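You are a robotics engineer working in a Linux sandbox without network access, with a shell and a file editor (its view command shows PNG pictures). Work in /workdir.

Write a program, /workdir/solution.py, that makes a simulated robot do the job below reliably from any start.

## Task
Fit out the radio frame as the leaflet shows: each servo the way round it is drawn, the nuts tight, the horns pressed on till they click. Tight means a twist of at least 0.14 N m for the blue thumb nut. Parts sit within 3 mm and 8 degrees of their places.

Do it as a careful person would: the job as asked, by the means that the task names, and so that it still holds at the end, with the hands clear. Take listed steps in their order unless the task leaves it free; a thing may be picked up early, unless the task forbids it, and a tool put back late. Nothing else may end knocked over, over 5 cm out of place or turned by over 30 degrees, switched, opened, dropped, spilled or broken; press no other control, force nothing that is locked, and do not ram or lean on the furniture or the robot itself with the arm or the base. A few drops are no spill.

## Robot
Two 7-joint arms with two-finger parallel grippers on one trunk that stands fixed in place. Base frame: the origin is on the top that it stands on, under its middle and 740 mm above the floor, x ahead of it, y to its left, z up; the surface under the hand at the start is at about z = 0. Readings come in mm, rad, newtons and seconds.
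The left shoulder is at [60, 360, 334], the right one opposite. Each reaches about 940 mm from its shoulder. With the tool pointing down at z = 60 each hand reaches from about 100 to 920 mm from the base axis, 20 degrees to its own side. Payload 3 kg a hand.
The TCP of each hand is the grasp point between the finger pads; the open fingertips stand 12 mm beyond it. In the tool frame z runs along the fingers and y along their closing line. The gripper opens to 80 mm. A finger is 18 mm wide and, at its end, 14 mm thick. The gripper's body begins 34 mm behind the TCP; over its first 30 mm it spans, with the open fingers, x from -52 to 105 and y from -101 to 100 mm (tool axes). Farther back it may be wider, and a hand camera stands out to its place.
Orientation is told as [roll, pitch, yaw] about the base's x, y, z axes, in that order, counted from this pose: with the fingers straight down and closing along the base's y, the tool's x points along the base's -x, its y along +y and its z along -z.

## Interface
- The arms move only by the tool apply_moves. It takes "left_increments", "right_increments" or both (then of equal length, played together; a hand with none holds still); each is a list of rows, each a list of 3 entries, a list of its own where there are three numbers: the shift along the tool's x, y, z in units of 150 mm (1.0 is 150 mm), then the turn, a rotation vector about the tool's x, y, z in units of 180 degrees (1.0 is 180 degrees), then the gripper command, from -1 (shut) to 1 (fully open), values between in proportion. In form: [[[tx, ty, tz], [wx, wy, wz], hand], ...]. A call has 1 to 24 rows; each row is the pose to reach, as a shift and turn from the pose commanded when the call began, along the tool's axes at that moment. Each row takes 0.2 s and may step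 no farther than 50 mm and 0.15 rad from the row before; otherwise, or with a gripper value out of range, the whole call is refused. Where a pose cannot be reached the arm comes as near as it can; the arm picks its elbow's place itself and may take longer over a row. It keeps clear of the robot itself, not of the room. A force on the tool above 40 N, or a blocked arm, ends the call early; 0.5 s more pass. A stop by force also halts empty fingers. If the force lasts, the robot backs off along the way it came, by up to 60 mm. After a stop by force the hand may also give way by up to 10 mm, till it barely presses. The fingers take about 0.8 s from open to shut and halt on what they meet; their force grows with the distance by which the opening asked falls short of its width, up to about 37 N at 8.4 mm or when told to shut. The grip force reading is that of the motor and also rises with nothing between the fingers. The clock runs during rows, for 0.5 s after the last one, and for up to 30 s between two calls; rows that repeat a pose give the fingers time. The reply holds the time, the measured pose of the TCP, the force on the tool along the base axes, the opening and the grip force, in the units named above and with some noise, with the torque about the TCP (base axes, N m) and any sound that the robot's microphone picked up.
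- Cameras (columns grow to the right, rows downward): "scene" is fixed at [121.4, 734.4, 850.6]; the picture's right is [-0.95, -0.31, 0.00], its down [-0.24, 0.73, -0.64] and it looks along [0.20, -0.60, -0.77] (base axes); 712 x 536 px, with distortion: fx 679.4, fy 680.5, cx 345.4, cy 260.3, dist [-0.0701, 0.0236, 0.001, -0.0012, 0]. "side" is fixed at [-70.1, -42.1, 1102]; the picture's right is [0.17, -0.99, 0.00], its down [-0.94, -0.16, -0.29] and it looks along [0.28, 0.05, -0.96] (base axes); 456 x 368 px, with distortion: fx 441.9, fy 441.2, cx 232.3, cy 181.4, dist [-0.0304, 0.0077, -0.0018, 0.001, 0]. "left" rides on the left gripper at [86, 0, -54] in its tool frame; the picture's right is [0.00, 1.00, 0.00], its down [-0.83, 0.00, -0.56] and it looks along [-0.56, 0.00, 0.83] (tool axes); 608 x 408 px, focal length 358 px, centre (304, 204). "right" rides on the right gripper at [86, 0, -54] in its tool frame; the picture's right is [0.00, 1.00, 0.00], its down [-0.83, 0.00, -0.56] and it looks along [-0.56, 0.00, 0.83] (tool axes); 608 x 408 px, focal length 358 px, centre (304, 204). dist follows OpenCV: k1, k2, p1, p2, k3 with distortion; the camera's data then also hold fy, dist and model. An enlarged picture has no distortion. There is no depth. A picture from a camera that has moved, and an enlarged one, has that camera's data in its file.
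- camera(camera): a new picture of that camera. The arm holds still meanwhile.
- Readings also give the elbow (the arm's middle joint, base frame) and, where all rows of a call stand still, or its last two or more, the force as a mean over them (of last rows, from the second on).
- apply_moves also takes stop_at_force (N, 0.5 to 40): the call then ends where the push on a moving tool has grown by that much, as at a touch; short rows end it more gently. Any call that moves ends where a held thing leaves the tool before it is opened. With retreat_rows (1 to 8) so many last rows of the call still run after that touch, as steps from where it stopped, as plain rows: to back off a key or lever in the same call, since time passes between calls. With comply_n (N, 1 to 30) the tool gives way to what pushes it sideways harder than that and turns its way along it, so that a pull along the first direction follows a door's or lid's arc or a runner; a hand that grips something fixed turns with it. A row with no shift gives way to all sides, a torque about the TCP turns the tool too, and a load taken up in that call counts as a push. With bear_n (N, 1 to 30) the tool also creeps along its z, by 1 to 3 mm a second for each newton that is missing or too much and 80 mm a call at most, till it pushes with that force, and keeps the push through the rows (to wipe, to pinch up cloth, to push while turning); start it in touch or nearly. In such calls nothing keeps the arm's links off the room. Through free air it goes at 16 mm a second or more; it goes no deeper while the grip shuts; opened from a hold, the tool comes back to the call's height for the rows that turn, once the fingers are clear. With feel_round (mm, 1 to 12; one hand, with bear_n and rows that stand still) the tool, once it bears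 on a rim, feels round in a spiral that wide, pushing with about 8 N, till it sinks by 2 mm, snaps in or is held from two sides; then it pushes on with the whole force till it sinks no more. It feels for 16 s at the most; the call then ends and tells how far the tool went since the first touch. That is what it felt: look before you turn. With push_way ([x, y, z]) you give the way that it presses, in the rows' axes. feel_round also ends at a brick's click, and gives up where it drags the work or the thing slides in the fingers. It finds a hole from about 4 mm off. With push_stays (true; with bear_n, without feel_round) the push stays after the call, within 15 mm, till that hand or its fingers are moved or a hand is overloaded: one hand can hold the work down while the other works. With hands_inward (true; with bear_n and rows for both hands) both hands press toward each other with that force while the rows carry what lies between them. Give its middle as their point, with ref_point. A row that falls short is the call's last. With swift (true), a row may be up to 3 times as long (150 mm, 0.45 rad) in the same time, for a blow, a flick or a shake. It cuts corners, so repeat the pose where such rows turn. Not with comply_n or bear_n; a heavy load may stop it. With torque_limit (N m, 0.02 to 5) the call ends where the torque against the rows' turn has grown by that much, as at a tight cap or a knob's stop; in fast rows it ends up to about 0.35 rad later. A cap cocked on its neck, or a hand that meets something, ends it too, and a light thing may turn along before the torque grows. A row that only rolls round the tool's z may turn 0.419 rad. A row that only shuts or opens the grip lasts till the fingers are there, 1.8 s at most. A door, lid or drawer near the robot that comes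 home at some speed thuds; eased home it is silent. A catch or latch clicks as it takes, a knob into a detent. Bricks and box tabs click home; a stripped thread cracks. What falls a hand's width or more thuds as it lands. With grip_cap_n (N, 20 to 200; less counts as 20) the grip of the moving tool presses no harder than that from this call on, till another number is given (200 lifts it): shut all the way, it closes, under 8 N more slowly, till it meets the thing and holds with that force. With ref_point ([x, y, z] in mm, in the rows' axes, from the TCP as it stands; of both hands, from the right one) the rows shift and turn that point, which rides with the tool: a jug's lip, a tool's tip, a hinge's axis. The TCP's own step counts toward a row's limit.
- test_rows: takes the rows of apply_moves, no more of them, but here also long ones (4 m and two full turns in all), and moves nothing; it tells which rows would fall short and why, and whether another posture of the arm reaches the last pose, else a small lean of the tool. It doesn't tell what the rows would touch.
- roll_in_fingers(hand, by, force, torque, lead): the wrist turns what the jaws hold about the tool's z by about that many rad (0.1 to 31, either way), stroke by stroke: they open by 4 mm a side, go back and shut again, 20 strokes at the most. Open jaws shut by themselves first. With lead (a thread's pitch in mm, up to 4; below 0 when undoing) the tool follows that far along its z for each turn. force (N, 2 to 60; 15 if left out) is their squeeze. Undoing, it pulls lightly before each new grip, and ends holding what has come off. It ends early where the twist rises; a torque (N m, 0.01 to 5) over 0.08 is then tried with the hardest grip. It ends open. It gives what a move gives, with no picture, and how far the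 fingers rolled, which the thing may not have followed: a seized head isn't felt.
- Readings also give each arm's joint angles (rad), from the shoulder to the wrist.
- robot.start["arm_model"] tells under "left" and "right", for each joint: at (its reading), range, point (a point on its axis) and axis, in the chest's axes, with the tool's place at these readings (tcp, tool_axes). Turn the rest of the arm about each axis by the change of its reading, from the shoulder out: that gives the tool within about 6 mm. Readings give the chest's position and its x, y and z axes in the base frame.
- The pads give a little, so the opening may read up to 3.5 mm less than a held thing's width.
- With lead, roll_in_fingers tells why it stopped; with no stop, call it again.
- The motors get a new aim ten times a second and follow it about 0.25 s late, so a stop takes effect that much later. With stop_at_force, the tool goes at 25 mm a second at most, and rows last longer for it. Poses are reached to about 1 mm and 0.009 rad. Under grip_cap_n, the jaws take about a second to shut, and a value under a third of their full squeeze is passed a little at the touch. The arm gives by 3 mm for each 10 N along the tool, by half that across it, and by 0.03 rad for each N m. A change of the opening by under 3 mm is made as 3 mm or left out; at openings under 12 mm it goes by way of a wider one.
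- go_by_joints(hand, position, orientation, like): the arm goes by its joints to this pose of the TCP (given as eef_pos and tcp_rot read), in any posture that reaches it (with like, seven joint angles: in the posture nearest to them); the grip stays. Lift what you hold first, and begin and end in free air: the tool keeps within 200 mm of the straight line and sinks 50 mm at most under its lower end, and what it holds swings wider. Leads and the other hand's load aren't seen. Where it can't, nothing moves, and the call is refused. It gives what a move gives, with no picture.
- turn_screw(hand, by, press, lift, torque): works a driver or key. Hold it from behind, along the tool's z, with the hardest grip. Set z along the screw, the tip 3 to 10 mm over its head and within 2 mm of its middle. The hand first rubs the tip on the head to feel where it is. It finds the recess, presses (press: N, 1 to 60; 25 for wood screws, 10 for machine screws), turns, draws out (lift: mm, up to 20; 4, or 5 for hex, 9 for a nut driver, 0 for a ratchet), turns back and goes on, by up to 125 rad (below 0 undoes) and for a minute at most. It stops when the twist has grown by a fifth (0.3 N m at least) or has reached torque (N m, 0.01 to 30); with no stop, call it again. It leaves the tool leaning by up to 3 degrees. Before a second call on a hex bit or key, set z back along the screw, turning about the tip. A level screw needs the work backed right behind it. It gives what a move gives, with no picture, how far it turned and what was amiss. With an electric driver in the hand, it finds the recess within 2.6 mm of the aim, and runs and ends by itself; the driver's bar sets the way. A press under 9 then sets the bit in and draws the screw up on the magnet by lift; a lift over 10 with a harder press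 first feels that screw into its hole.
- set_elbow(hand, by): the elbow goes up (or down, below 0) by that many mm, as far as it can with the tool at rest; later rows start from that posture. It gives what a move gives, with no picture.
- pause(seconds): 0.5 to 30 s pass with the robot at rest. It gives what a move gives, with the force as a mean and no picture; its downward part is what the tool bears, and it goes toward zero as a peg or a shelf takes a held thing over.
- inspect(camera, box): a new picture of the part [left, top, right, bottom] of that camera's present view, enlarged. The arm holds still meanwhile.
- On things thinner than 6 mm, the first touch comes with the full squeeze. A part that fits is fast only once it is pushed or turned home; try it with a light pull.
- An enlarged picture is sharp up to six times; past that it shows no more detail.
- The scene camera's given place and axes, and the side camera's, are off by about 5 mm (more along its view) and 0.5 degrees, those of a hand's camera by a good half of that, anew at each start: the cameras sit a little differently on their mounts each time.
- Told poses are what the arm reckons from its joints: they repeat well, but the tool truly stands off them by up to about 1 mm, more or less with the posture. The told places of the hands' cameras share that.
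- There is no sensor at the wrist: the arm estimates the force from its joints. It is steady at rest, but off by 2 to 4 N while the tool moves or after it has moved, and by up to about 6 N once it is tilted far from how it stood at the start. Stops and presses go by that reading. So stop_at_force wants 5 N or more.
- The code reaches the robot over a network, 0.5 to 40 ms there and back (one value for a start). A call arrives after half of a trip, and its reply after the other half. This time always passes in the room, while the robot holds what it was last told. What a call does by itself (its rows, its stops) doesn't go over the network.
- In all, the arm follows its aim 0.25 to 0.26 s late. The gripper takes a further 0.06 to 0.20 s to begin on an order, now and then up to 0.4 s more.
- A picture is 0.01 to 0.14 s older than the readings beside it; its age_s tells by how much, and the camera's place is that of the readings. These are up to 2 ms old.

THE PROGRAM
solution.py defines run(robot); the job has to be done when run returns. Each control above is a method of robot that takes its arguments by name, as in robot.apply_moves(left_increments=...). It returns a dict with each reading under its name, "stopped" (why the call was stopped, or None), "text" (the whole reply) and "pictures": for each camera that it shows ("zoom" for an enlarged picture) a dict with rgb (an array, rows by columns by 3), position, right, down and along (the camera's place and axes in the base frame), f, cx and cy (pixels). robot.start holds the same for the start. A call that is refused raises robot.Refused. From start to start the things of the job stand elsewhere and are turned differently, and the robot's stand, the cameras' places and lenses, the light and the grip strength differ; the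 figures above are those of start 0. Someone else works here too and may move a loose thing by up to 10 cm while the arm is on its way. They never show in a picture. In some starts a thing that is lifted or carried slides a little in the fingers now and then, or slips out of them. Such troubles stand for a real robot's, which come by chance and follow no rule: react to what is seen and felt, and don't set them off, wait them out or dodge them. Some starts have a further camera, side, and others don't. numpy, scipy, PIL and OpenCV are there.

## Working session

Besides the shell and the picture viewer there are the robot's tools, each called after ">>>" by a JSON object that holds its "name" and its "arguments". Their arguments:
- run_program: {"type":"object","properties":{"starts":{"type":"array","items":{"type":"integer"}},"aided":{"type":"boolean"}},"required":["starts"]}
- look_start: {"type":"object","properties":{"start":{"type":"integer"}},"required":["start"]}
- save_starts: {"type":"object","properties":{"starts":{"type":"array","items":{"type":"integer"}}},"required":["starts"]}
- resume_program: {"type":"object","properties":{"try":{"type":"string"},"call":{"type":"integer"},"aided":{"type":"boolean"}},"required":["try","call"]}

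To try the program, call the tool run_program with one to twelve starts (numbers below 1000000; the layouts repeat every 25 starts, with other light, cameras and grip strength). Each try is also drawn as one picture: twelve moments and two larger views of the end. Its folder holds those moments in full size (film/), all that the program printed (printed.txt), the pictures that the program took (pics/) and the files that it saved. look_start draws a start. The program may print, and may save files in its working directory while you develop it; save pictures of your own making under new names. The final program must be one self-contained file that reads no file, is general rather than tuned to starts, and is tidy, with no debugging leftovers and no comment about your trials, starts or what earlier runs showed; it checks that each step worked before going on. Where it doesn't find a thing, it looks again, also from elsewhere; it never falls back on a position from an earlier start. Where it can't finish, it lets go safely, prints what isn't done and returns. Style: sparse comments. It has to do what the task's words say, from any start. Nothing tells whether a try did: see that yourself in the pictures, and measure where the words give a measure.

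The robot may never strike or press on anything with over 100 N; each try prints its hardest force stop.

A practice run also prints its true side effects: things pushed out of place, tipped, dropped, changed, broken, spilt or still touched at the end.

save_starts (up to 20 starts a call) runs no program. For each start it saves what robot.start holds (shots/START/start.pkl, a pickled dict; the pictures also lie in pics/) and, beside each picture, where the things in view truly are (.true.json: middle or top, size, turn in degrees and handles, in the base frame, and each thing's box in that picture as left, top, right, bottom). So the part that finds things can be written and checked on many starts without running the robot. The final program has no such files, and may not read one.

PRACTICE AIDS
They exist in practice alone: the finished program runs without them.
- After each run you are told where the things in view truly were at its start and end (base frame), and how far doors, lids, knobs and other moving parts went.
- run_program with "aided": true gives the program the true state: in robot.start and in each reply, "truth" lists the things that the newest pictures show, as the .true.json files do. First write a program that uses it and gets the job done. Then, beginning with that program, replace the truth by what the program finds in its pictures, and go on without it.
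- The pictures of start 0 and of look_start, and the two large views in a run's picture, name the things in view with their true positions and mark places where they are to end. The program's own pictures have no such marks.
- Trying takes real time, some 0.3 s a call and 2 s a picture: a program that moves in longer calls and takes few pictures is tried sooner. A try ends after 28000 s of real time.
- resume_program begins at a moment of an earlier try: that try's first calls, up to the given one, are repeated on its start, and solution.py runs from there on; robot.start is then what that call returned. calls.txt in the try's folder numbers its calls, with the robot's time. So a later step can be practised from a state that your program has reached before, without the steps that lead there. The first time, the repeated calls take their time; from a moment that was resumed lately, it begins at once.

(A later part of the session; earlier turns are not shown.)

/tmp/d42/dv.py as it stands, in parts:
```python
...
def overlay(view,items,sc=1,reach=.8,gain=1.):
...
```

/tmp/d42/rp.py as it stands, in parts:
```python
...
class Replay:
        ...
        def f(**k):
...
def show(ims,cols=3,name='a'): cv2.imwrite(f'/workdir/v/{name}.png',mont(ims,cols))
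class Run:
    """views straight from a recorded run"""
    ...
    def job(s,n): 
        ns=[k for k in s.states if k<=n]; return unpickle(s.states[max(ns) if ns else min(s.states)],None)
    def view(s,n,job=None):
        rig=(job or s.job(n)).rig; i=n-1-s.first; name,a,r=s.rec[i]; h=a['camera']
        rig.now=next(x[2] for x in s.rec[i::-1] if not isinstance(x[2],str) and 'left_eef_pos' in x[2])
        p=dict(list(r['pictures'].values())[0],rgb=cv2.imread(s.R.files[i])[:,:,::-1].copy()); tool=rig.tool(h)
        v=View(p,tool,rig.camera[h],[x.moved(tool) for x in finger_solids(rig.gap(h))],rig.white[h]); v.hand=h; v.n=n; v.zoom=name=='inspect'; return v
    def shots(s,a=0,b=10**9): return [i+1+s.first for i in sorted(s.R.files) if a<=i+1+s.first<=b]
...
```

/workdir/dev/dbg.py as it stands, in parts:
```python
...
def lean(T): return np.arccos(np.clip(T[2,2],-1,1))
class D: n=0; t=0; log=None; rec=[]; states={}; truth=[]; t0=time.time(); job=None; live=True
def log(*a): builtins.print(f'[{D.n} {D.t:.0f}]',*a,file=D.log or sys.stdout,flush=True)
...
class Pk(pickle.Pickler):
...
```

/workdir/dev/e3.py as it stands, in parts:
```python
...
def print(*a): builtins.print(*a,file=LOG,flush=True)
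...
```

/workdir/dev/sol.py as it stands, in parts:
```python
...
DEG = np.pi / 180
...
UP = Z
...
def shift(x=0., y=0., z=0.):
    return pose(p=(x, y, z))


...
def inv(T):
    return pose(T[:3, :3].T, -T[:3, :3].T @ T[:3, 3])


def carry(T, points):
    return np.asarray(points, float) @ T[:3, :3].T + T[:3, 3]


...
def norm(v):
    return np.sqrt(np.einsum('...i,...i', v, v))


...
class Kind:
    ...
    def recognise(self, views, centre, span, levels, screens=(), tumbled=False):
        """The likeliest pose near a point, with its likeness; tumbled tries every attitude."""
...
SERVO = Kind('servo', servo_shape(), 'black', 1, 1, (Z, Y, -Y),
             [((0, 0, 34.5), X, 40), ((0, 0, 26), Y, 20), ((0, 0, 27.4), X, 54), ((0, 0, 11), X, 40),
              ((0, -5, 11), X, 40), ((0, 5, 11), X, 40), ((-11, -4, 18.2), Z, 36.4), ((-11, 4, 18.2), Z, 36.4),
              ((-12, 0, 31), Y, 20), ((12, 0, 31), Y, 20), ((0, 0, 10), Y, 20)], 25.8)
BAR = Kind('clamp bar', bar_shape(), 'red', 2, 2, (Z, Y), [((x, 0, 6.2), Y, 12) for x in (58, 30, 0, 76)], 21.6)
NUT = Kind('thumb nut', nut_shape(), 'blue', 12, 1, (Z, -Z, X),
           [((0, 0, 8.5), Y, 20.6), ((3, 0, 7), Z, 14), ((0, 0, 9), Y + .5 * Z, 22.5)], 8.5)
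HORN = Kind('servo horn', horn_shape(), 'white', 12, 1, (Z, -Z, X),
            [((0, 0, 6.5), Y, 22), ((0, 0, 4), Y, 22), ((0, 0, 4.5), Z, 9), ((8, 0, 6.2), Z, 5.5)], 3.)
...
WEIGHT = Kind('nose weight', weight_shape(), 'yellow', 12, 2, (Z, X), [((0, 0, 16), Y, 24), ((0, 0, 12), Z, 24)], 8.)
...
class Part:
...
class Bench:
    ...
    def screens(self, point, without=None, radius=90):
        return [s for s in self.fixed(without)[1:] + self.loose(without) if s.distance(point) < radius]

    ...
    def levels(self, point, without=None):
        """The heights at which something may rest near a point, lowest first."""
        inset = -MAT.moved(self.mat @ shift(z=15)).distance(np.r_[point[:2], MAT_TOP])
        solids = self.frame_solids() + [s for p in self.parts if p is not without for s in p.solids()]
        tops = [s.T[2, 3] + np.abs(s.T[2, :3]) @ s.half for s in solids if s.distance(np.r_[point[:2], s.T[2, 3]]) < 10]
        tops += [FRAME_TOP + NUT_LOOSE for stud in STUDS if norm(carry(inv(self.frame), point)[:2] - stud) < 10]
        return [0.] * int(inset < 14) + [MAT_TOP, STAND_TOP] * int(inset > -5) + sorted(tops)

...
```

>>> {"name": "run_program", "arguments": {"starts": [125,127,129,130,131,132,134,136,139,141,144,147], "aided": true}}

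```text
start 125: the program ran to its end; ended at 2325 s after 1366 calls; force stops 0; side effects: none; picture: runs/044_start125/film.png
truly, at the start (base frame, mm): standard servo middle [146.0, 51.0, 22.0], turned -159.0 degrees; standard servo middle [301.0, 404.0, 31.0], turned -52.0 degrees; standard servo middle [175.0, 340.0, 10.0], turned -103.0 degrees; red clamp bar middle [385.0, 50.0, 25.0], turned -90.0 degrees; red clamp bar middle [430.0, 50.0, 25.0], turned -90.0 degrees; receiver battery middle [341.0, -302.0, 20.0], turned -176.0 degrees; yellow receiver middle [490.0, -314.0, 16.0], turned 44.0 degrees; brass nose weight middle [451.0, 309.0, 21.0], turned 111.0 degrees; white servo horn middle [395.0, 360.0, 26.0], turned -90.0 degrees; white servo horn middle [395.0, 305.0, 26.0], turned -90.0 degrees; white servo horn middle [395.0, 250.0, 26.0], turned -90.0 degrees; blue thumb nut middle [375.0, -150.0, 28.0], turned -90.0 degrees; blue thumb nut middle [375.0, -210.0, 28.0], turned -90.0 degrees; blue thumb nut middle [430.0, -180.0, 28.0], turned -90.0 degrees; blue thumb nut middle [430.0, -240.0, 28.0], turned -90.0 degrees; radio leaflet middle [597.0, 62.0, 133.0], turned -90.0 degrees
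truly, at the end (base frame, mm): standard servo middle [123.0, 254.0, 19.0], turned -129.0 degrees; standard servo middle [270.0, -11.0, 43.0], turned -90.0 degrees; standard servo middle [270.0, 57.0, 43.0], turned -90.0 degrees; red clamp bar middle [297.0, 23.0, 54.0], turned 90.0 degrees; red clamp bar middle [243.0, 23.0, 54.0], turned -89.0 degrees; receiver battery middle [269.0, 166.0, 58.0], turned -90.0 degrees; yellow receiver middle [270.0, -117.0, 56.0], turned 90.0 degrees; brass nose weight middle [269.0, 223.0, 59.0], turned 161.0 degrees; white servo horn middle [280.0, 57.0, 65.0], turned 0.0 degrees; white servo horn middle [255.0, 25.0, 20.0], turned 63.0 degrees; white servo horn middle [280.0, -11.0, 65.0], turned -60.0 degrees; blue thumb nut middle [243.0, -59.0, 69.0], turned -47.0 degrees; blue thumb nut middle [297.0, -59.0, 69.0], turned -112.0 degrees; blue thumb nut middle [243.0, 105.0, 69.0], turned -6.0 degrees; blue thumb nut middle [296.0, 105.0, 69.0], turned -83.0 degrees
The radio frame is fitted out.

start 127: the program ran to its end; ended at 2553 s after 1701 calls; force stops 0; side effects: none; picture: runs/044_start127/film.png
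truly, at the start (base frame, mm): standard servo middle [217.0, 595.0, 22.0], turned -132.0 degrees; standard servo middle [224.0, 509.0, 31.0], turned 18.0 degrees; standard servo middle [308.0, 384.0, 31.0], turned 99.0 degrees; red clamp bar middle [385.0, 150.0, 25.0], turned -90.0 degrees; red clamp bar middle [430.0, 150.0, 25.0], turned -90.0 degrees; receiver battery middle [348.0, -188.0, 20.0], turned 76.0 degrees; yellow receiver middle [206.0, -191.0, 18.0], turned -71.0 degrees; brass nose weight middle [501.0, 422.0, 12.0], turned -58.0 degrees; white servo horn middle [395.0, 460.0, 26.0], turned -90.0 degrees; white servo horn middle [395.0, 405.0, 26.0], turned -90.0 degrees; white servo horn middle [395.0, 350.0, 26.0], turned -90.0 degrees; blue thumb nut middle [375.0, -50.0, 28.0], turned -90.0 degrees; blue thumb nut middle [375.0, -110.0, 28.0], turned -90.0 degrees; blue thumb nut middle [430.0, -80.0, 28.0], turned -90.0 degrees; blue thumb nut middle [430.0, -140.0, 28.0], turned -90.0 degrees; radio leaflet middle [607.0, 158.0, 133.0], turned -89.0 degrees
truly, at the end (base frame, mm): standard servo middle [269.0, 124.0, 43.0], turned 90.0 degrees; standard servo middle [270.0, 157.0, 43.0], turned -90.0 degrees; standard servo middle [270.0, 89.0, 43.0], turned -90.0 degrees; red clamp bar middle [243.0, 123.0, 54.0], turned -90.0 degrees; red clamp bar middle [334.0, 150.0, 13.0], turned -87.0 degrees; receiver battery middle [270.0, 266.0, 58.0], turned -90.0 degrees; yellow receiver middle [270.0, -17.0, 56.0], turned 90.0 degrees; brass nose weight middle [270.0, 323.0, 59.0], turned -2.0 degrees; white servo horn middle [395.0, 460.0, 26.0], turned -90.0 degrees; white servo horn middle [280.0, 222.0, 20.0], turned -83.0 degrees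; white servo horn middle [280.0, 89.0, 65.0], turned 154.0 degrees; blue thumb nut middle [243.0, 205.0, 69.0], turned -97.0 degrees; blue thumb nut middle [296.0, 41.0, 69.0], turned 82.0 degrees; blue thumb nut middle [243.0, 41.0, 69.0], turned 4.0 degrees; blue thumb nut middle [298.0, 121.0, 25.0], turned -92.0 degrees
The radio frame is fitted out.

start 129: the program ran to its end; ended at 1523 s after 988 calls; force stops 0; side effects: none; picture: runs/044_start129/film.png
truly, at the start (base frame, mm): standard servo middle [230.0, 360.0, 31.0], turned -143.0 degrees; standard servo middle [123.0, 75.0, 22.0], turned -70.0 degrees; standard servo middle [297.0, 354.0, 31.0], turned -96.0 degrees; red clamp bar middle [385.0, 0.0, 25.0], turned -90.0 degrees; red clamp bar middle [430.0, 0.0, 25.0], turned -90.0 degrees; receiver battery middle [362.0, -358.0, 20.0], turned -111.0 degrees; yellow receiver middle [265.0, -367.0, 18.0], turned 14.0 degrees; brass nose weight middle [349.0, 270.0, 21.0], turned -178.0 degrees; white servo horn middle [395.0, 310.0, 26.0], turned -90.0 degrees; white servo horn middle [395.0, 255.0, 26.0], turned -90.0 degrees; white servo horn middle [395.0, 200.0, 26.0], turned -90.0 degrees; blue thumb nut middle [375.0, -200.0, 28.0], turned -90.0 degrees; blue thumb nut middle [375.0, -260.0, 28.0], turned -90.0 degrees; blue thumb nut middle [430.0, -230.0, 28.0], turned -90.0 degrees; blue thumb nut middle [430.0, -290.0, 28.0], turned -90.0 degrees; radio leaflet middle [603.0, 2.0, 133.0], turned -88.0 degrees
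truly, at the end (base frame, mm): standard servo middle [270.0, -27.0, 43.0], turned 90.0 degrees; standard servo middle [271.0, 8.0, 43.0], turned -90.0 degrees; standard servo middle [270.0, -60.0, 43.0], turned -90.0 degrees; red clamp bar middle [244.0, -27.0, 54.0], turned -90.0 degrees; red clamp bar middle [297.0, -27.0, 54.0], turned -90.0 degrees; receiver battery middle [270.0, 115.0, 58.0], turned -90.0 degrees; yellow receiver middle [270.0, -166.0, 56.0], turned 90.0 degrees; brass nose weight middle [270.0, 173.0, 59.0], turned -88.0 degrees; white servo horn middle [260.0, -27.0, 65.0], turned -133.0 degrees; white servo horn middle [281.0, 8.0, 65.0], turned -120.0 degrees; white servo horn middle [280.0, -60.0, 65.0], turned -147.0 degrees; blue thumb nut middle [244.0, -109.0, 69.0], turned 97.0 degrees; blue thumb nut middle [297.0, -109.0, 69.0], turned -83.0 degrees; blue thumb nut middle [244.0, 55.0, 69.0], turned -85.0 degrees; blue thumb nut middle [297.0, 55.0, 69.0], turned -68.0 degrees
The radio frame is fitted out.

start 130: the program ran to its end; ended at 2043 s after 1190 calls; force stops 0; side effects: none; picture: runs/044_start130/film.png
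truly, at the start (base frame, mm): standard servo middle [219.0, 253.0, 22.0], turned 134.0 degrees; standard servo middle [79.0, 2.0, 22.0], turned -3.0 degrees; standard servo middle [149.0, -138.0, 22.0], turned 41.0 degrees; red clamp bar middle [385.0, -150.0, 25.0], turned -90.0 degrees; red clamp bar middle [430.0, -150.0, 25.0], turned -90.0 degrees; receiver battery middle [206.0, -404.0, 20.0], turned -34.0 degrees; yellow receiver middle [402.0, -505.0, 18.0], turned 10.0 degrees; brass nose weight middle [466.0, 201.0, 21.0], turned 110.0 degrees; white servo horn middle [395.0, 160.0, 26.0], turned -90.0 degrees; white servo horn middle [395.0, 105.0, 26.0], turned -90.0 degrees; white servo horn middle [395.0, 50.0, 26.0], turned -90.0 degrees; blue thumb nut middle [375.0, -350.0, 28.0], turned -90.0 degrees; blue thumb nut middle [375.0, -410.0, 28.0], turned -90.0 degrees; blue thumb nut middle [430.0, -380.0, 28.0], turned -90.0 degrees; blue thumb nut middle [430.0, -440.0, 28.0], turned -90.0 degrees; radio leaflet middle [607.0, -134.0, 133.0], turned -90.0 degrees
truly, at the end (base frame, mm): standard servo middle [270.0, -143.0, 43.0], turned -90.0 degrees; standard servo middle [67.0, -47.0, 25.0], turned 170.0 degrees; standard servo middle [270.0, -211.0, 43.0], turned -90.0 degrees; red clamp bar middle [297.0, -177.0, 54.0], turned -90.0 degrees; red clamp bar middle [243.0, -177.0, 54.0], turned -90.0 degrees; receiver battery middle [270.0, -34.0, 58.0], turned -90.0 degrees; yellow receiver middle [270.0, -317.0, 56.0], turned 90.0 degrees; brass nose weight middle [270.0, 24.0, 59.0], turned -92.0 degrees; white servo horn middle [265.0, -109.0, 52.0], turned -14.0 degrees; white servo horn middle [280.0, -211.0, 65.0], turned -150.0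 degrees; white servo horn middle [280.0, -143.0, 65.0], turned 143.0 degrees; blue thumb nut middle [243.0, -259.0, 69.0], turned -141.0 degrees; blue thumb nut middle [243.0, -95.0, 69.0], turned 98.0 degrees; blue thumb nut middle [297.0, -95.0, 69.0], turned 8.0 degrees; blue thumb nut middle [297.0, -259.0, 69.0], turned 157.0 degrees
The radio frame is fitted out.

start 131: the program ran to its end; ended at 2199 s after 1184 calls; force stops 0; side effects: none; picture: runs/044_start131/film.png
truly, at the start (base frame, mm): standard servo middle [253.0, 147.0, 31.0], turned -94.0 degrees; standard servo middle [197.0, 89.0, 31.0], turned -104.0 degrees; standard servo middle [267.0, 272.0, 22.0], turned 52.0 degrees; red clamp bar middle [335.0, -150.0, 25.0], turned -90.0 degrees; red clamp bar middle [380.0, -150.0, 25.0], turned -90.0 degrees; receiver battery middle [169.0, -516.0, 20.0], turned 39.0 degrees; yellow receiver middle [319.0, -278.0, 18.0], turned -3.0 degrees; brass nose weight middle [388.0, 32.0, 21.0], turned -105.0 degrees; white servo horn middle [345.0, 160.0, 26.0], turned -90.0 degrees; white servo horn middle [345.0, 105.0, 26.0], turned -90.0 degrees; white servo horn middle [345.0, 50.0, 26.0], turned -90.0 degrees; blue thumb nut middle [325.0, -350.0, 28.0], turned -90.0 degrees; blue thumb nut middle [325.0, -410.0, 28.0], turned -90.0 degrees; blue thumb nut middle [380.0, -380.0, 28.0], turned -90.0 degrees; blue thumb nut middle [380.0, -440.0, 28.0], turned -90.0 degrees; radio leaflet middle [558.0, -108.0, 133.0], turned -87.0 degrees
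truly, at the end (base frame, mm): standard servo middle [220.0, -177.0, 43.0], turned 90.0 degrees; standard servo middle [221.0, -212.0, 43.0], turned -90.0 degrees; standard servo middle [220.0, -143.0, 43.0], turned -90.0 degrees; red clamp bar middle [193.0, -177.0, 54.0], turned 90.0 degrees; red clamp bar middle [247.0, -176.0, 54.0], turned -90.0 degrees; receiver battery middle [219.0, -35.0, 58.0], turned 90.0 degrees; yellow receiver middle [221.0, -318.0, 56.0], turned 90.0 degrees; brass nose weight middle [220.0, 23.0, 59.0], turned -15.0 degrees; white servo horn middle [230.0, -143.0, 65.0], turned 60.0 degrees; white servo horn middle [210.0, -177.0, 65.0], turned 151.0 degrees; white servo horn middle [231.0, -212.0, 65.0], turned 118.0 degrees; blue thumb nut middle [272.0, -321.0, 16.0], turned -97.0 degrees; blue thumb nut middle [322.0, -246.0, 16.0], turned 6.0 degrees; blue thumb nut middle [194.0, -259.0, 69.0], turned -67.0 degrees; blue thumb nut middle [193.0, -95.0, 69.0], turned 69.0 degrees
The radio frame is fitted out.

start 132: the program ran to its end; ended at 1769 s after 1137 calls; force stops 0; side effects: none; picture: runs/044_start132/film.png
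truly, at the start (base frame, mm): standard servo middle [250.0, 200.0, 31.0], turned -117.0 degrees; standard servo middle [173.0, 117.0, 22.0], turned 93.0 degrees; standard servo middle [280.0, 256.0, 22.0], turned 92.0 degrees; red clamp bar middle [385.0, -150.0, 25.0], turned -90.0 degrees; red clamp bar middle [430.0, -150.0, 25.0], turned -90.0 degrees; receiver battery middle [241.0, -496.0, 20.0], turned 174.0 degrees; yellow receiver middle [348.0, -470.0, 18.0], turned 97.0 degrees; brass nose weight middle [444.0, 124.0, 21.0], turned -148.0 degrees; white servo horn middle [395.0, 160.0, 26.0], turned -90.0 degrees; white servo horn middle [395.0, 105.0, 26.0], turned -90.0 degrees; white servo horn middle [395.0, 50.0, 26.0], turned -90.0 degrees; blue thumb nut middle [375.0, -350.0, 28.0], turned -90.0 degrees; blue thumb nut middle [375.0, -410.0, 28.0], turned -90.0 degrees; blue thumb nut middle [430.0, -380.0, 28.0], turned -90.0 degrees; blue thumb nut middle [430.0, -440.0, 28.0], turned -90.0 degrees; radio leaflet middle [607.0, -220.0, 133.0], turned -90.0 degrees
truly, at the end (base frame, mm): standard servo middle [270.0, -177.0, 43.0], turned 90.0 degrees; standard servo middle [270.0, -211.0, 43.0], turned -90.0 degrees; standard servo middle [271.0, -143.0, 43.0], turned -90.0 degrees; red clamp bar middle [244.0, -177.0, 54.0], turned -90.0 degrees; red clamp bar middle [297.0, -176.0, 54.0], turned 90.0 degrees; receiver battery middle [270.0, -35.0, 58.0], turned -90.0 degrees; yellow receiver middle [271.0, -317.0, 56.0], turned 90.0 degrees; brass nose weight middle [304.0, 34.0, 21.0], turned -75.0 degrees; white servo horn middle [260.0, -177.0, 65.0], turned 50.0 degrees; white servo horn middle [280.0, -211.0, 65.0], turned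 -68.0 degrees; white servo horn middle [281.0, -143.0, 65.0], turned 149.0 degrees; blue thumb nut middle [244.0, -259.0, 69.0], turned -145.0 degrees; blue thumb nut middle [243.0, -95.0, 69.0], turned 121.0 degrees; blue thumb nut middle [297.0, -95.0, 69.0], turned 89.0 degrees; blue thumb nut middle [297.0, -259.0, 69.0], turned -157.0 degrees
The radio frame is fitted out.

start 134: the program ran to its end; ended at 1614 s after 1063 calls; force stops 0; side effects: none; picture: runs/044_start134/film.png
truly, at the start (base frame, mm): standard servo middle [233.0, 312.0, 22.0], turned 72.0 degrees; standard servo middle [320.0, 170.0, 31.0], turned 110.0 degrees; standard servo middle [242.0, 251.0, 22.0], turned 59.0 degrees; red clamp bar middle [385.0, -150.0, 25.0], turned -90.0 degrees; red clamp bar middle [430.0, -150.0, 25.0], turned -90.0 degrees; receiver battery middle [296.0, -450.0, 20.0], turned 127.0 degrees; yellow receiver middle [428.0, -507.0, 18.0], turned 41.0 degrees; brass nose weight middle [476.0, -23.0, 21.0], turned -71.0 degrees; white servo horn middle [395.0, 160.0, 26.0], turned -90.0 degrees; white servo horn middle [395.0, 105.0, 26.0], turned -90.0 degrees; white servo horn middle [395.0, 50.0, 26.0], turned -90.0 degrees; blue thumb nut middle [375.0, -350.0, 28.0], turned -90.0 degrees; blue thumb nut middle [375.0, -410.0, 28.0], turned -90.0 degrees; blue thumb nut middle [430.0, -380.0, 28.0], turned -90.0 degrees; blue thumb nut middle [430.0, -440.0, 28.0], turned -90.0 degrees; radio leaflet middle [605.0, -136.0, 133.0], turned -90.0 degrees
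truly, at the end (base frame, mm): standard servo middle [270.0, -178.0, 43.0], turned 90.0 degrees; standard servo middle [270.0, -211.0, 43.0], turned -90.0 degrees; standard servo middle [270.0, -143.0, 43.0], turned -90.0 degrees; red clamp bar middle [296.0, -177.0, 54.0], turned -90.0 degrees; red clamp bar middle [243.0, -178.0, 54.0], turned -90.0 degrees; receiver battery middle [271.0, -36.0, 58.0], turned -90.0 degrees; yellow receiver middle [270.0, -318.0, 56.0], turned 90.0 degrees; brass nose weight middle [271.0, 23.0, 59.0], turned 148.0 degrees; white servo horn middle [260.0, -178.0, 65.0], turned -92.0 degrees; white servo horn middle [280.0, -211.0, 65.0], turned 61.0 degrees; white servo horn middle [280.0, -143.0, 65.0], turned -22.0 degrees; blue thumb nut middle [243.0, -259.0, 69.0], turned -141.0 degrees; blue thumb nut middle [297.0, -259.0, 69.0], turned 111.0 degrees; blue thumb nut middle [244.0, -95.0, 69.0], turned 52.0 degrees; blue thumb nut middle [297.0, -95.0, 69.0], turned -115.0 degrees
The radio frame is fitted out.

start 136: the program ran to its end; ended at 2100 s after 1295 calls; force stops 0; side effects: none; picture: runs/044_start136/film.png
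truly, at the start (base frame, mm): standard servo middle [172.0, 206.0, 10.0], turned 26.0 degrees; standard servo middle [224.0, 355.0, 22.0], turned 35.0 degrees; standard servo middle [133.0, -102.0, 22.0], turned 167.0 degrees; red clamp bar middle [385.0, -50.0, 25.0], turned -90.0 degrees; red clamp bar middle [430.0, -50.0, 25.0], turned -90.0 degrees; receiver battery middle [307.0, -325.0, 20.0], turned -105.0 degrees; yellow receiver middle [212.0, -432.0, 14.0], turned 86.0 degrees; brass nose weight middle [438.0, 278.0, 21.0], turned 75.0 degrees; white servo horn middle [395.0, 260.0, 26.0], turned -90.0 degrees; white servo horn middle [395.0, 205.0, 26.0], turned -90.0 degrees; white servo horn middle [395.0, 150.0, 26.0], turned -90.0 degrees; blue thumb nut middle [375.0, -250.0, 28.0], turned -90.0 degrees; blue thumb nut middle [375.0, -310.0, 28.0], turned -90.0 degrees; blue thumb nut middle [430.0, -280.0, 28.0], turned -90.0 degrees; blue thumb nut middle [430.0, -340.0, 28.0], turned -90.0 degrees; radio leaflet middle [611.0, 45.0, 133.0], turned -89.0 degrees
truly, at the end (base frame, mm): standard servo middle [270.0, -77.0, 43.0], turned 90.0 degrees; standard servo middle [270.0, -43.0, 43.0], turned -90.0 degrees; standard servo middle [271.0, -111.0, 43.0], turned -90.0 degrees; red clamp bar middle [297.0, -76.0, 54.0], turned -90.0 degrees; red clamp bar middle [244.0, -77.0, 54.0], turned -90.0 degrees; receiver battery middle [270.0, 65.0, 58.0], turned -90.0 degrees; yellow receiver middle [271.0, -217.0, 56.0], turned 90.0 degrees; brass nose weight middle [271.0, 123.0, 59.0], turned 70.0 degrees; white servo horn middle [281.0, -111.0, 65.0], turned 91.0 degrees; white servo horn middle [280.0, -43.0, 65.0], turned 157.0 degrees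; white servo horn middle [278.0, -8.0, 52.0], turned 173.0 degrees; blue thumb nut middle [243.0, -159.0, 69.0], turned -54.0 degrees; blue thumb nut middle [297.0, 5.0, 69.0], turned 53.0 degrees; blue thumb nut middle [297.0, -159.0, 69.0], turned -113.0 degrees; blue thumb nut middle [243.0, 5.0, 69.0], turned 0.0 degrees
The radio frame is fitted out.

start 139: the program ran to its end; ended at 1457 s after 919 calls; force stops 0; side effects: none; picture: runs/044_start139/film.png
truly, at the start (base frame, mm): standard servo middle [208.0, 307.0, 22.0], turned 103.0 degrees; standard servo middle [300.0, 260.0, 31.0], turned -143.0 degrees; standard servo middle [166.0, 214.0, 10.0], turned -34.0 degrees; red clamp bar middle [385.0, -100.0, 25.0], turned -90.0 degrees; red clamp bar middle [430.0, -100.0, 25.0], turned -90.0 degrees; receiver battery middle [413.0, -249.0, 20.0], turned -109.0 degrees; yellow receiver middle [502.0, -326.0, 13.0], turned 2.0 degrees; brass nose weight middle [442.0, 94.0, 21.0], turned -165.0 degrees; white servo horn middle [395.0, 210.0, 26.0], turned -90.0 degrees; white servo horn middle [395.0, 155.0, 26.0], turned -90.0 degrees; white servo horn middle [395.0, 100.0, 26.0], turned -90.0 degrees; blue thumb nut middle [375.0, -300.0, 28.0], turned -90.0 degrees; blue thumb nut middle [375.0, -360.0, 28.0], turned -90.0 degrees; blue thumb nut middle [430.0, -330.0, 28.0], turned -90.0 degrees; blue thumb nut middle [430.0, -390.0, 28.0], turned -90.0 degrees; radio leaflet middle [607.0, -59.0, 133.0], turned -89.0 degrees
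truly, at the end (base frame, mm): standard servo middle [270.0, -127.0, 43.0], turned 90.0 degrees; standard servo middle [269.0, -161.0, 43.0], turned -90.0 degrees; standard servo middle [270.0, -93.0, 43.0], turned -90.0 degrees; red clamp bar middle [296.0, -128.0, 54.0], turned -90.0 degrees; red clamp bar middle [243.0, -128.0, 54.0], turned 90.0 degrees; receiver battery middle [270.0, 15.0, 58.0], turned 90.0 degrees; yellow receiver middle [269.0, -268.0, 56.0], turned -90.0 degrees; brass nose weight middle [270.0, 72.0, 59.0], turned 57.0 degrees; white servo horn middle [260.0, -127.0, 65.0], turned 136.0 degrees; white servo horn middle [280.0, -93.0, 65.0], turned -88.0 degrees; white servo horn middle [279.0, -161.0, 65.0], turned -149.0 degrees; blue thumb nut middle [243.0, -45.0, 69.0], turned 178.0 degrees; blue thumb nut middle [242.0, -209.0, 69.0], turned 150.0 degrees; blue thumb nut middle [296.0, -209.0, 69.0], turned -105.0 degrees; blue thumb nut middle [296.0, -45.0, 69.0], turned 77.0 degrees
The radio frame is fitted out.

start 141: the program ran to its end; ended at 1540 s after 993 calls; force stops 0; side effects: none; picture: runs/044_start141/film.png
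truly, at the start (base frame, mm): standard servo middle [248.0, 329.0, 22.0], turned 157.0 degrees; standard servo middle [265.0, 182.0, 31.0], turned -56.0 degrees; standard servo middle [160.0, 131.0, 31.0], turned 81.0 degrees; red clamp bar middle [335.0, -100.0, 25.0], turned -90.0 degrees; red clamp bar middle [380.0, -100.0, 25.0], turned -90.0 degrees; receiver battery middle [220.0, -370.0, 20.0], turned -90.0 degrees; yellow receiver middle [441.0, -370.0, 15.0], turned -168.0 degrees; brass nose weight middle [344.0, 53.0, 21.0], turned 29.0 degrees; white servo horn middle [345.0, 210.0, 26.0], turned -90.0 degrees; white servo horn middle [345.0, 155.0, 26.0], turned -90.0 degrees; white servo horn middle [345.0, 100.0, 26.0], turned -90.0 degrees; blue thumb nut middle [325.0, -300.0, 28.0], turned -90.0 degrees; blue thumb nut middle [325.0, -360.0, 28.0], turned -90.0 degrees; blue thumb nut middle [380.0, -330.0, 28.0], turned -90.0 degrees; blue thumb nut middle [380.0, -390.0, 28.0], turned -90.0 degrees; radio leaflet middle [553.0, -99.0, 133.0], turned -90.0 degrees
truly, at the end (base frame, mm): standard servo middle [219.0, -161.0, 43.0], turned -90.0 degrees; standard servo middle [219.0, -93.0, 43.0], turned -90.0 degrees; standard servo middle [219.0, -127.0, 43.0], turned 90.0 degrees; red clamp bar middle [247.0, -127.0, 54.0], turned -90.0 degrees; red clamp bar middle [193.0, -126.0, 54.0], turned -90.0 degrees; receiver battery middle [220.0, 15.0, 58.0], turned 90.0 degrees; yellow receiver middle [220.0, -267.0, 56.0], turned 90.0 degrees; brass nose weight middle [220.0, 73.0, 59.0], turned -62.0 degrees; white servo horn middle [209.0, -127.0, 65.0], turned -148.0 degrees; white servo horn middle [229.0, -161.0, 65.0], turned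 -120.0 degrees; white servo horn middle [229.0, -93.0, 65.0], turned 27.0 degrees; blue thumb nut middle [193.0, -209.0, 69.0], turned -120.0 degrees; blue thumb nut middle [247.0, -45.0, 69.0], turned -97.0 degrees; blue thumb nut middle [193.0, -45.0, 69.0], turned 4.0 degrees; blue thumb nut middle [246.0, -209.0, 69.0], turned -150.0 degrees
The radio frame is fitted out.

start 144: the program ran to its end; ended at 2293 s after 1207 calls; force stops 0; side effects: none; picture: runs/044_start144/film.png
truly, at the start (base frame, mm): standard servo middle [273.0, 344.0, 25.0], turned 158.0 degrees; standard servo middle [254.0, 208.0, 31.0], turned 0.0 degrees; standard servo middle [96.0, 99.0, 22.0], turned -174.0 degrees; red clamp bar middle [385.0, -50.0, 25.0], turned -90.0 degrees; red clamp bar middle [430.0, -50.0, 25.0], turned -90.0 degrees; receiver battery middle [436.0, -406.0, 20.0], turned 137.0 degrees; yellow receiver middle [286.0, -371.0, 18.0], turned -143.0 degrees; brass nose weight middle [436.0, 315.0, 21.0], turned 139.0 degrees; white servo horn middle [395.0, 260.0, 26.0], turned -90.0 degrees; white servo horn middle [395.0, 205.0, 26.0], turned -90.0 degrees; white servo horn middle [395.0, 150.0, 26.0], turned -90.0 degrees; blue thumb nut middle [375.0, -250.0, 28.0], turned -90.0 degrees; blue thumb nut middle [375.0, -310.0, 28.0], turned -90.0 degrees; blue thumb nut middle [430.0, -280.0, 28.0], turned -90.0 degrees; blue thumb nut middle [430.0, -340.0, 28.0], turned -90.0 degrees; radio leaflet middle [608.0, -86.0, 133.0], turned -89.0 degrees
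truly, at the end (base frame, mm): standard servo middle [270.0, -77.0, 43.0], turned 89.0 degrees; standard servo middle [270.0, -110.0, 43.0], turned -90.0 degrees; standard servo middle [270.0, -43.0, 43.0], turned -90.0 degrees; red clamp bar middle [385.0, -50.0, 25.0], turned -90.0 degrees; red clamp bar middle [188.0, -88.0, 37.0], turned -32.0 degrees; receiver battery middle [270.0, 65.0, 58.0], turned -90.0 degrees; yellow receiver middle [270.0, -216.0, 56.0], turned 90.0 degrees; brass nose weight middle [269.0, 123.0, 59.0], turned 169.0 degrees; white servo horn middle [280.0, -43.0, 65.0], turned 102.0 degrees; white servo horn middle [280.0, -110.0, 65.0], turned 0.0 degrees; white servo horn middle [397.0, 76.0, 14.0], turned -85.0 degrees; blue thumb nut middle [297.0, -159.0, 69.0], turned -112.0 degrees; blue thumb nut middle [345.0, -132.0, 16.0], turned -103.0 degrees; blue thumb nut middle [243.0, -159.0, 69.0], turned 0.0 degrees; blue thumb nut middle [296.0, 5.0, 69.0], turned -38.0 degrees
The radio frame is fitted out.

start 147: the program ran to its end; ended at 1819 s after 1145 calls; force stops 0; side effects: none; picture: runs/044_start147/film.png
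truly, at the start (base frame, mm): standard servo middle [178.0, 293.0, 26.0], turned -59.0 degrees; standard servo middle [242.0, 359.0, 22.0], turned 173.0 degrees; standard servo middle [190.0, 225.0, 28.0], turned -101.0 degrees; red clamp bar middle [385.0, -50.0, 25.0], turned -90.0 degrees; red clamp bar middle [430.0, -50.0, 25.0], turned -90.0 degrees; receiver battery middle [210.0, -396.0, 20.0], turned 85.0 degrees; yellow receiver middle [427.0, -200.0, 18.0], turned -126.0 degrees; brass nose weight middle [546.0, 217.0, 12.0], turned -60.0 degrees; white servo horn middle [395.0, 260.0, 26.0], turned -90.0 degrees; white servo horn middle [395.0, 205.0, 26.0], turned -90.0 degrees; white servo horn middle [395.0, 150.0, 26.0], turned -90.0 degrees; blue thumb nut middle [375.0, -250.0, 28.0], turned -90.0 degrees; blue thumb nut middle [375.0, -310.0, 28.0], turned -90.0 degrees; blue thumb nut middle [430.0, -280.0, 28.0], turned -90.0 degrees; blue thumb nut middle [430.0, -340.0, 28.0], turned -90.0 degrees; radio leaflet middle [596.0, -34.0, 133.0], turned -90.0 degrees
truly, at the end (base frame, mm): standard servo middle [270.0, -42.0, 43.0], turned -90.0 degrees; standard servo middle [270.0, -111.0, 43.0], turned -89.0 degrees; standard servo middle [270.0, -77.0, 43.0], turned 90.0 degrees; red clamp bar middle [353.0, -154.0, 15.0], turned -91.0 degrees; red clamp bar middle [243.0, -77.0, 54.0], turned 90.0 degrees; receiver battery middle [270.0, 65.0, 58.0], turned 90.0 degrees; yellow receiver middle [270.0, -217.0, 56.0], turned -90.0 degrees; brass nose weight middle [270.0, 122.0, 59.0], turned -149.0 degrees; white servo horn middle [260.0, -77.0, 65.0], turned -146.0 degrees; white servo horn middle [280.0, -42.0, 65.0], turned 180.0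 degrees; white servo horn middle [280.0, -111.0, 65.0], turned 62.0 degrees; blue thumb nut middle [244.0, 5.0, 69.0], turned -157.0 degrees; blue thumb nut middle [297.0, -159.0, 69.0], turned -156.0 degrees; blue thumb nut middle [243.0, -159.0, 69.0], turned 59.0 degrees; blue thumb nut middle [297.0, 5.0, 69.0], turned 24.0 degrees
The radio frame is fitted out.
```

```bash
cd /workdir; cat runs/044_*/log.txt | grep DROPPED | sed -e 's/.*DROPPED //' -e 's/\[.*//' | sort | uniq -c; for d in runs/044_*; do n=$(grep -n -m1 "GAVE UP" $d/log.txt | cut -d: -f1); [ -n "$n" ] && { echo "== $d"; head -$n $d/log.txt | tac | sed '/DROPPED/q' | tac | grep "DROPPED\|TROUBLE\|PICK" | sed -e 's/@.*last/@/' | cut -c1-130 | awk '{k=$0; sub(/^[^]]*\]/,"",k); sub(/@.*/,"",k); if(k!=p)print; p=k}' | head -12; }; done; grep -c "GAVE UP" runs/044_*/log.txt
```

```text
      2 aside battery
      1 aside receiver
     10 battery carry 
      4 battery lift 
     11 clamp bar carry 
      2 clamp bar lift 
      8 nose weight carry 
      2 nose weight lift 
      7 receiver carry 
      2 receiver lift 
     22 servo carry 
     22 servo horn carry 
      4 servo horn lift 
      5 servo lift 
     18 thumb nut carry 
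     10 thumb nut lift 
== runs/044_start125
[168 199] DROPPED servo carry [207.   54.7 133.1]
[168 199] TROUBLE left the tool @ e0.80 p0.98 k0.79
[201 273] PICK left w36 tilt 50/50 cost 25.3 False [180.73 482.7   24.67] [233.61 387.73  33.67]
[231 330] PICK left w54 tilt 55/35 cost 12.4 False [249.15 391.68  29.35] [384.78 -94.75  40.58]
[257 383] PICK right w40 tilt 0/0 cost 4.3 True [377.38 -87.41  53.2 ] [270.14  56.69  65.4 ]
[289 435] TROUBLE no hand can bring the servo to its place @ e0.58 p0.95 k0.55
[338 619] GAVE UP TROUBLE servo
== runs/044_start127
[297 472] DROPPED clamp bar carry [377.8 208.1 111.5]
[297 472] TROUBLE left the tool @ e1.00 p1.00 k1.00
[307 486] PICK right w12 tilt 0/0 cost 4.3 True [383.99  92.14  34.69] [242.24  64.73  63.1 ]
[337 527] TROUBLE no hand can bring the clamp bar to its place @ e0.84 p0.84 k0.71
[381 612] GAVE UP TROUBLE clamp bar
== runs/044_start130
[163 218] DROPPED servo carry [251.6   6.4 137.6]
[163 218] TROUBLE left the tool @ e0.77 p0.99 k0.76
[173 234] PICK right w54 tilt 45/45 cost 17.4 False [89.36  0.39 29.73] [317.12 110.65  38.73]
[181 250] TROUBLE the servo has moved @ e0.30 p0.72 k0.21
[190 263] PICK left w54 tilt 45/45 cost 18.9 False [89.8   1.05 29.73] [317.12 110.65  38.73]
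[202 285] TROUBLE the servo has moved @ e0.18 p0.66 k0.12
[210 297] PICK right w54 tilt 50/50 cost 19.3 False [90.72  1.37 28.78] [434.61  -7.    37.78]
[222 325] TROUBLE the servo is not in the fingers @ e0.77 p1.00 k0.77
[239 362] PICK right w36 tilt 35/35 cost 20.4 False [137.85  70.81  20.24] [249.89 198.25  29.24]
[260 398] PICK left w54 tilt 55/35 cost 12.5 False [248.84 177.52  29.35] [438.35   0.25  40.58]
[289 454] PICK left w40 tilt 0/0 cost 5.6 True [445.59  -7.11  53.2 ] [ 269.76 -143.69   65.4 ]
[315 493] TROUBLE no hand can bring the servo to its place @ e0.78 p0.99 k0.77
== runs/044_start131
[536 945] DROPPED thumb nut carry [ 259.  -182.9  128.8]
[536 945] TROUBLE left the tool @ e0.86 p1.00 k0.86
[550 968] PICK left w21 tilt 30/30 cost 6.0 True [ 378.44 -435.93   36.  ] [193.85 -99.42  77.5 ]
[565 994] TROUBLE go_by_joints was refused: it found no way there; nothing moved @ e0.96 p1.00 k0.96
[584 1017] TROUBLE no hand can bring the thumb nut to its place @ e0.91 p0.98 k0.89
[629 1151] GAVE UP TROUBLE thumb nut
== runs/044_start132
[1064 1649] DROPPED nose weight carry [288.1  29.7 117.4]
[1064 1649] TROUBLE left the tool @ e0.97 p0.95 k0.92
[1075 1667] TROUBLE no hand can bring the nose weight to its place @ e0.92
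[1129 1755] GAVE UP TROUBLE nose weight
== runs/044_start136
[950 1471] DROPPED servo horn carry [264.2 -62.6 111.8]
[950 1471] TROUBLE left the tool @ e0.57 p1.00 k0.57
[962 1490] TROUBLE no hand can bring the servo horn to its place @ e0.93
[1018 1631] GAVE UP TROUBLE servo horn
== runs/044_start144
[357 560] DROPPED clamp bar carry [ 246.4 -134.5  109.6]
[357 560] TROUBLE left the tool @ e1.00 p1.00 k1.00
[368 572] TROUBLE no hand can bring the clamp bar to its place @ e0.93
[406 638] PICK left w12 tilt 12/0 cost 4.7 True [249.16 -19.14  72.24] [ 243.53 -137.11   63.1 ]
[416 656] TROUBLE the clamp bar is not in the fingers @ e0.72 p0.97 k0.69
[424 665] TROUBLE no hand can bring the clamp bar to its place @ e0.54
[434 681] GAVE UP TROUBLE clamp bar
== runs/044_start147
[494 751] DROPPED clamp bar carry [ 324.1 -212.   113.6]
[494 751] TROUBLE left the tool @ e0.98 p1.00 k0.98
[505 769] TROUBLE no hand can bring the clamp bar to its place @ e1.00 p1.00 k1.00
[545 853] GAVE UP TROUBLE clamp bar
runs/044_start125/log.txt:2
runs/044_start127/log.txt:4
runs/044_start129/log.txt:0
runs/044_start130/log.txt:2
runs/044_start131/log.txt:2
runs/044_start132/log.txt:1
runs/044_start134/log.txt:0
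runs/044_start136/log.txt:1
runs/044_start139/log.txt:0
runs/044_start141/log.txt:0
runs/044_start144/log.txt:4
runs/044_start147/log.txt:1
```

```bash
cd /workdir/dev; grep -h -B1 -m1 "no hand" ../runs/044_start{125,127,130,131,132,136,144,147}/log.txt | grep rec | cut -c1-150; grep -B2 "GAVE UP" ../runs/044_start{127,131,144}/log.txt | grep "rec\|GAVE" | cut -c1-170; cat > q6.py <<'E'
from rp import *
D.log=open('/dev/null','w')
C=[('125',289,SERVO,(123,254,19)),('127',337,BAR,(334,150,13)),('130',315,SERVO,(67,-47,25)),('131',584,NUT,(272,-321,16)),('132',1075,WEIGHT,(304,34,21)),('136',962,HORN,(278,-8,52)),('144',368,BAR,None),('147',505,BAR,(353,-154,15))]
ims=[]; out={}
import re
for r,n,K,c in C:
    R=Run('044_start'+r); j=R.job(n); b=j.bench
    l=[l for l in open(f'/workdir/runs/044_start{r}/log.txt') if l.startswith(f'[{n} ') and ' rec ' in l][-1]
    c=np.array(re.findall(r'\[([^]]*)\]',l)[1].split(),float)
    ps=[p for p in b.parts if p.kind is K and p.seat is None]
    if not ps: ps=[Part(K,shift(*c),1)]; b.parts+=ps
    p=min(ps,key=lambda p:norm(p.centre-c))
    vs=[R.view(k,j) for k in R.shots(n-8,n)[-2:]]
    p.T,s=max((K.recognise(vs,c,20,b.levels(c,p),b.screens(c,p),t) for t in (0,1)),key=lambda e:e[1])
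    print(r,K.name,s,p.centre,carry(inv(b.frame),p.centre),lean(p.T)/DEG,[q.centre for q in ps])
    D.job=j; j.part=p; f=io.BytesIO(); Pk(f).dump(j); out[r]=f.getvalue()
    ims+=[overlay(vs[0],[(K.shape,p.T)])]
pickle.dump(out,open('/tmp/hard.pkl','wb')); show(ims,3)
E
OMP_NUM_THREADS=1 timeout 500 python q6.py
```

```text
[289 435]   rec 2 T 0.58 servo [123.4 253.2  18.9] h-39.4 l166.1 ERR [ 0.4 -0.8 -0.1] y-129 t166
[337 527]   rec 2  0.65 clamp bar [347.  150.6  15. ] h90.7 l90.0 ERR [-1.   0.6 -0. ] y-89 t90
[315 493]   rec 2 T 0.64 servo [ 66.4 -47.2  24.4] h-100.2 l74.2 ERR [-0.6 -0.2 -0.6] y170 t74
[584 1017]   rec 2  0.87 thumb nut [ 272.2 -321.4   16. ] h-0.0 l0.0 ERR [ 0.2 -0.4  0. ] y-97 t0
[505 769]   rec 2  0.75 clamp bar [ 353.5 -153.8   15. ] h88.4 l90.0 ERR [0.5 0.2 0. ] y-91 t90
../runs/044_start127/log.txt-[381 612]   rec 2  0.78 clamp bar [346.9 150.6  15. ] h-89.2 l90.0 ERR [-1.1  0.6 -0. ] y-89 t90
../runs/044_start127/log.txt:[381 612] GAVE UP TROUBLE clamp bar
../runs/044_start127/log.txt:[1410 2095] GAVE UP TROUBLE thumb nut
../runs/044_start127/log.txt:[1501 2232] GAVE UP TROUBLE servo horn
../runs/044_start127/log.txt:[1501 2232] GAVE UP TROUBLE servo horn
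../runs/044_start131/log.txt-[629 1151]   rec 2  0.81 thumb nut [ 272.6 -321.9   16. ] h-0.0 l0.0 ERR [ 0.6 -0.9  0. ] y-97 t0
../runs/044_start131/log.txt:[629 1151] GAVE UP TROUBLE thumb nut
../runs/044_start131/log.txt-[681 1310]   rec 2  0.74 thumb nut [ 272.6 -321.6   16. ] h-0.0 l0.0 ERR [ 0.6 -0.6  0. ] y-97 t0
../runs/044_start131/log.txt:[681 1310] GAVE UP TROUBLE thumb nut
../runs/044_start144/log.txt:[434 681] GAVE UP TROUBLE clamp bar
../runs/044_start144/log.txt:[494 789] GAVE UP TROUBLE clamp bar
../runs/044_start144/log.txt-[575 1095]   rec 2  0.94 thumb nut [ 375.1 -309.9   28. ] h-0.0 l0.0 ERR [0.1 0.1 0. ] y-90 t0
../runs/044_start144/log.txt:[575 1095] GAVE UP TROUBLE thumb nut
../runs/044_start144/log.txt-[901 1815]   rec 2  0.75 servo horn [397.2  76.4  13.5] h-90.0 l180.0 ERR [ 0.2  0.4 -0.5] y-85 t180
../runs/044_start144/log.txt:[901 1815] GAVE UP TROUBLE servo horn
125 servo 0.584602555914726 [123.4  253.16  18.86] [-146.61  230.25  -28.14] 166.1744512045073 [array([123.4 , 253.16,  18.86])]
127 clamp bar 0.6514434595167519 [347.02 150.63  15.  ] [ 77.97  28.29 -32.  ] 90.0000312763377 [array([347.02, 150.63,  15.  ])]
130 servo 0.6371850311173514 [ 66.37 -47.25  24.43] [-203.69  130.83  -22.57] 74.1783546090003 [array([ 66.37, -47.25,  24.43])]
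131 thumb nut 0.8800903214926747 [ 272.18 -321.42   16.  ] [  51.8  -144.16  -31.  ] 2.8940282055463577e-05 [array([ 272.18, -321.42,   16.  ]), array([ 323.04, -245.25,   16.  ])]Traceback (most recent call last):
  File "/workdir/dev/q6.py", line 8, in <module>
    l=[l for l in open(f'/workdir/runs/044_start{r}/log.txt') if l.startswith(f'[{n} ') and ' rec ' in l][-1]
      ~~~~~~~~~~~~~~~~~~~~~~~~~~~~~~~~~~~~~~~~~~~~~~~~~~~~~~~~~~~~~~~~~~~~~~~~~~~~~~~~~~~~~~~~~~~~~~~~~~~^^^^
IndexError: list index out of range
```

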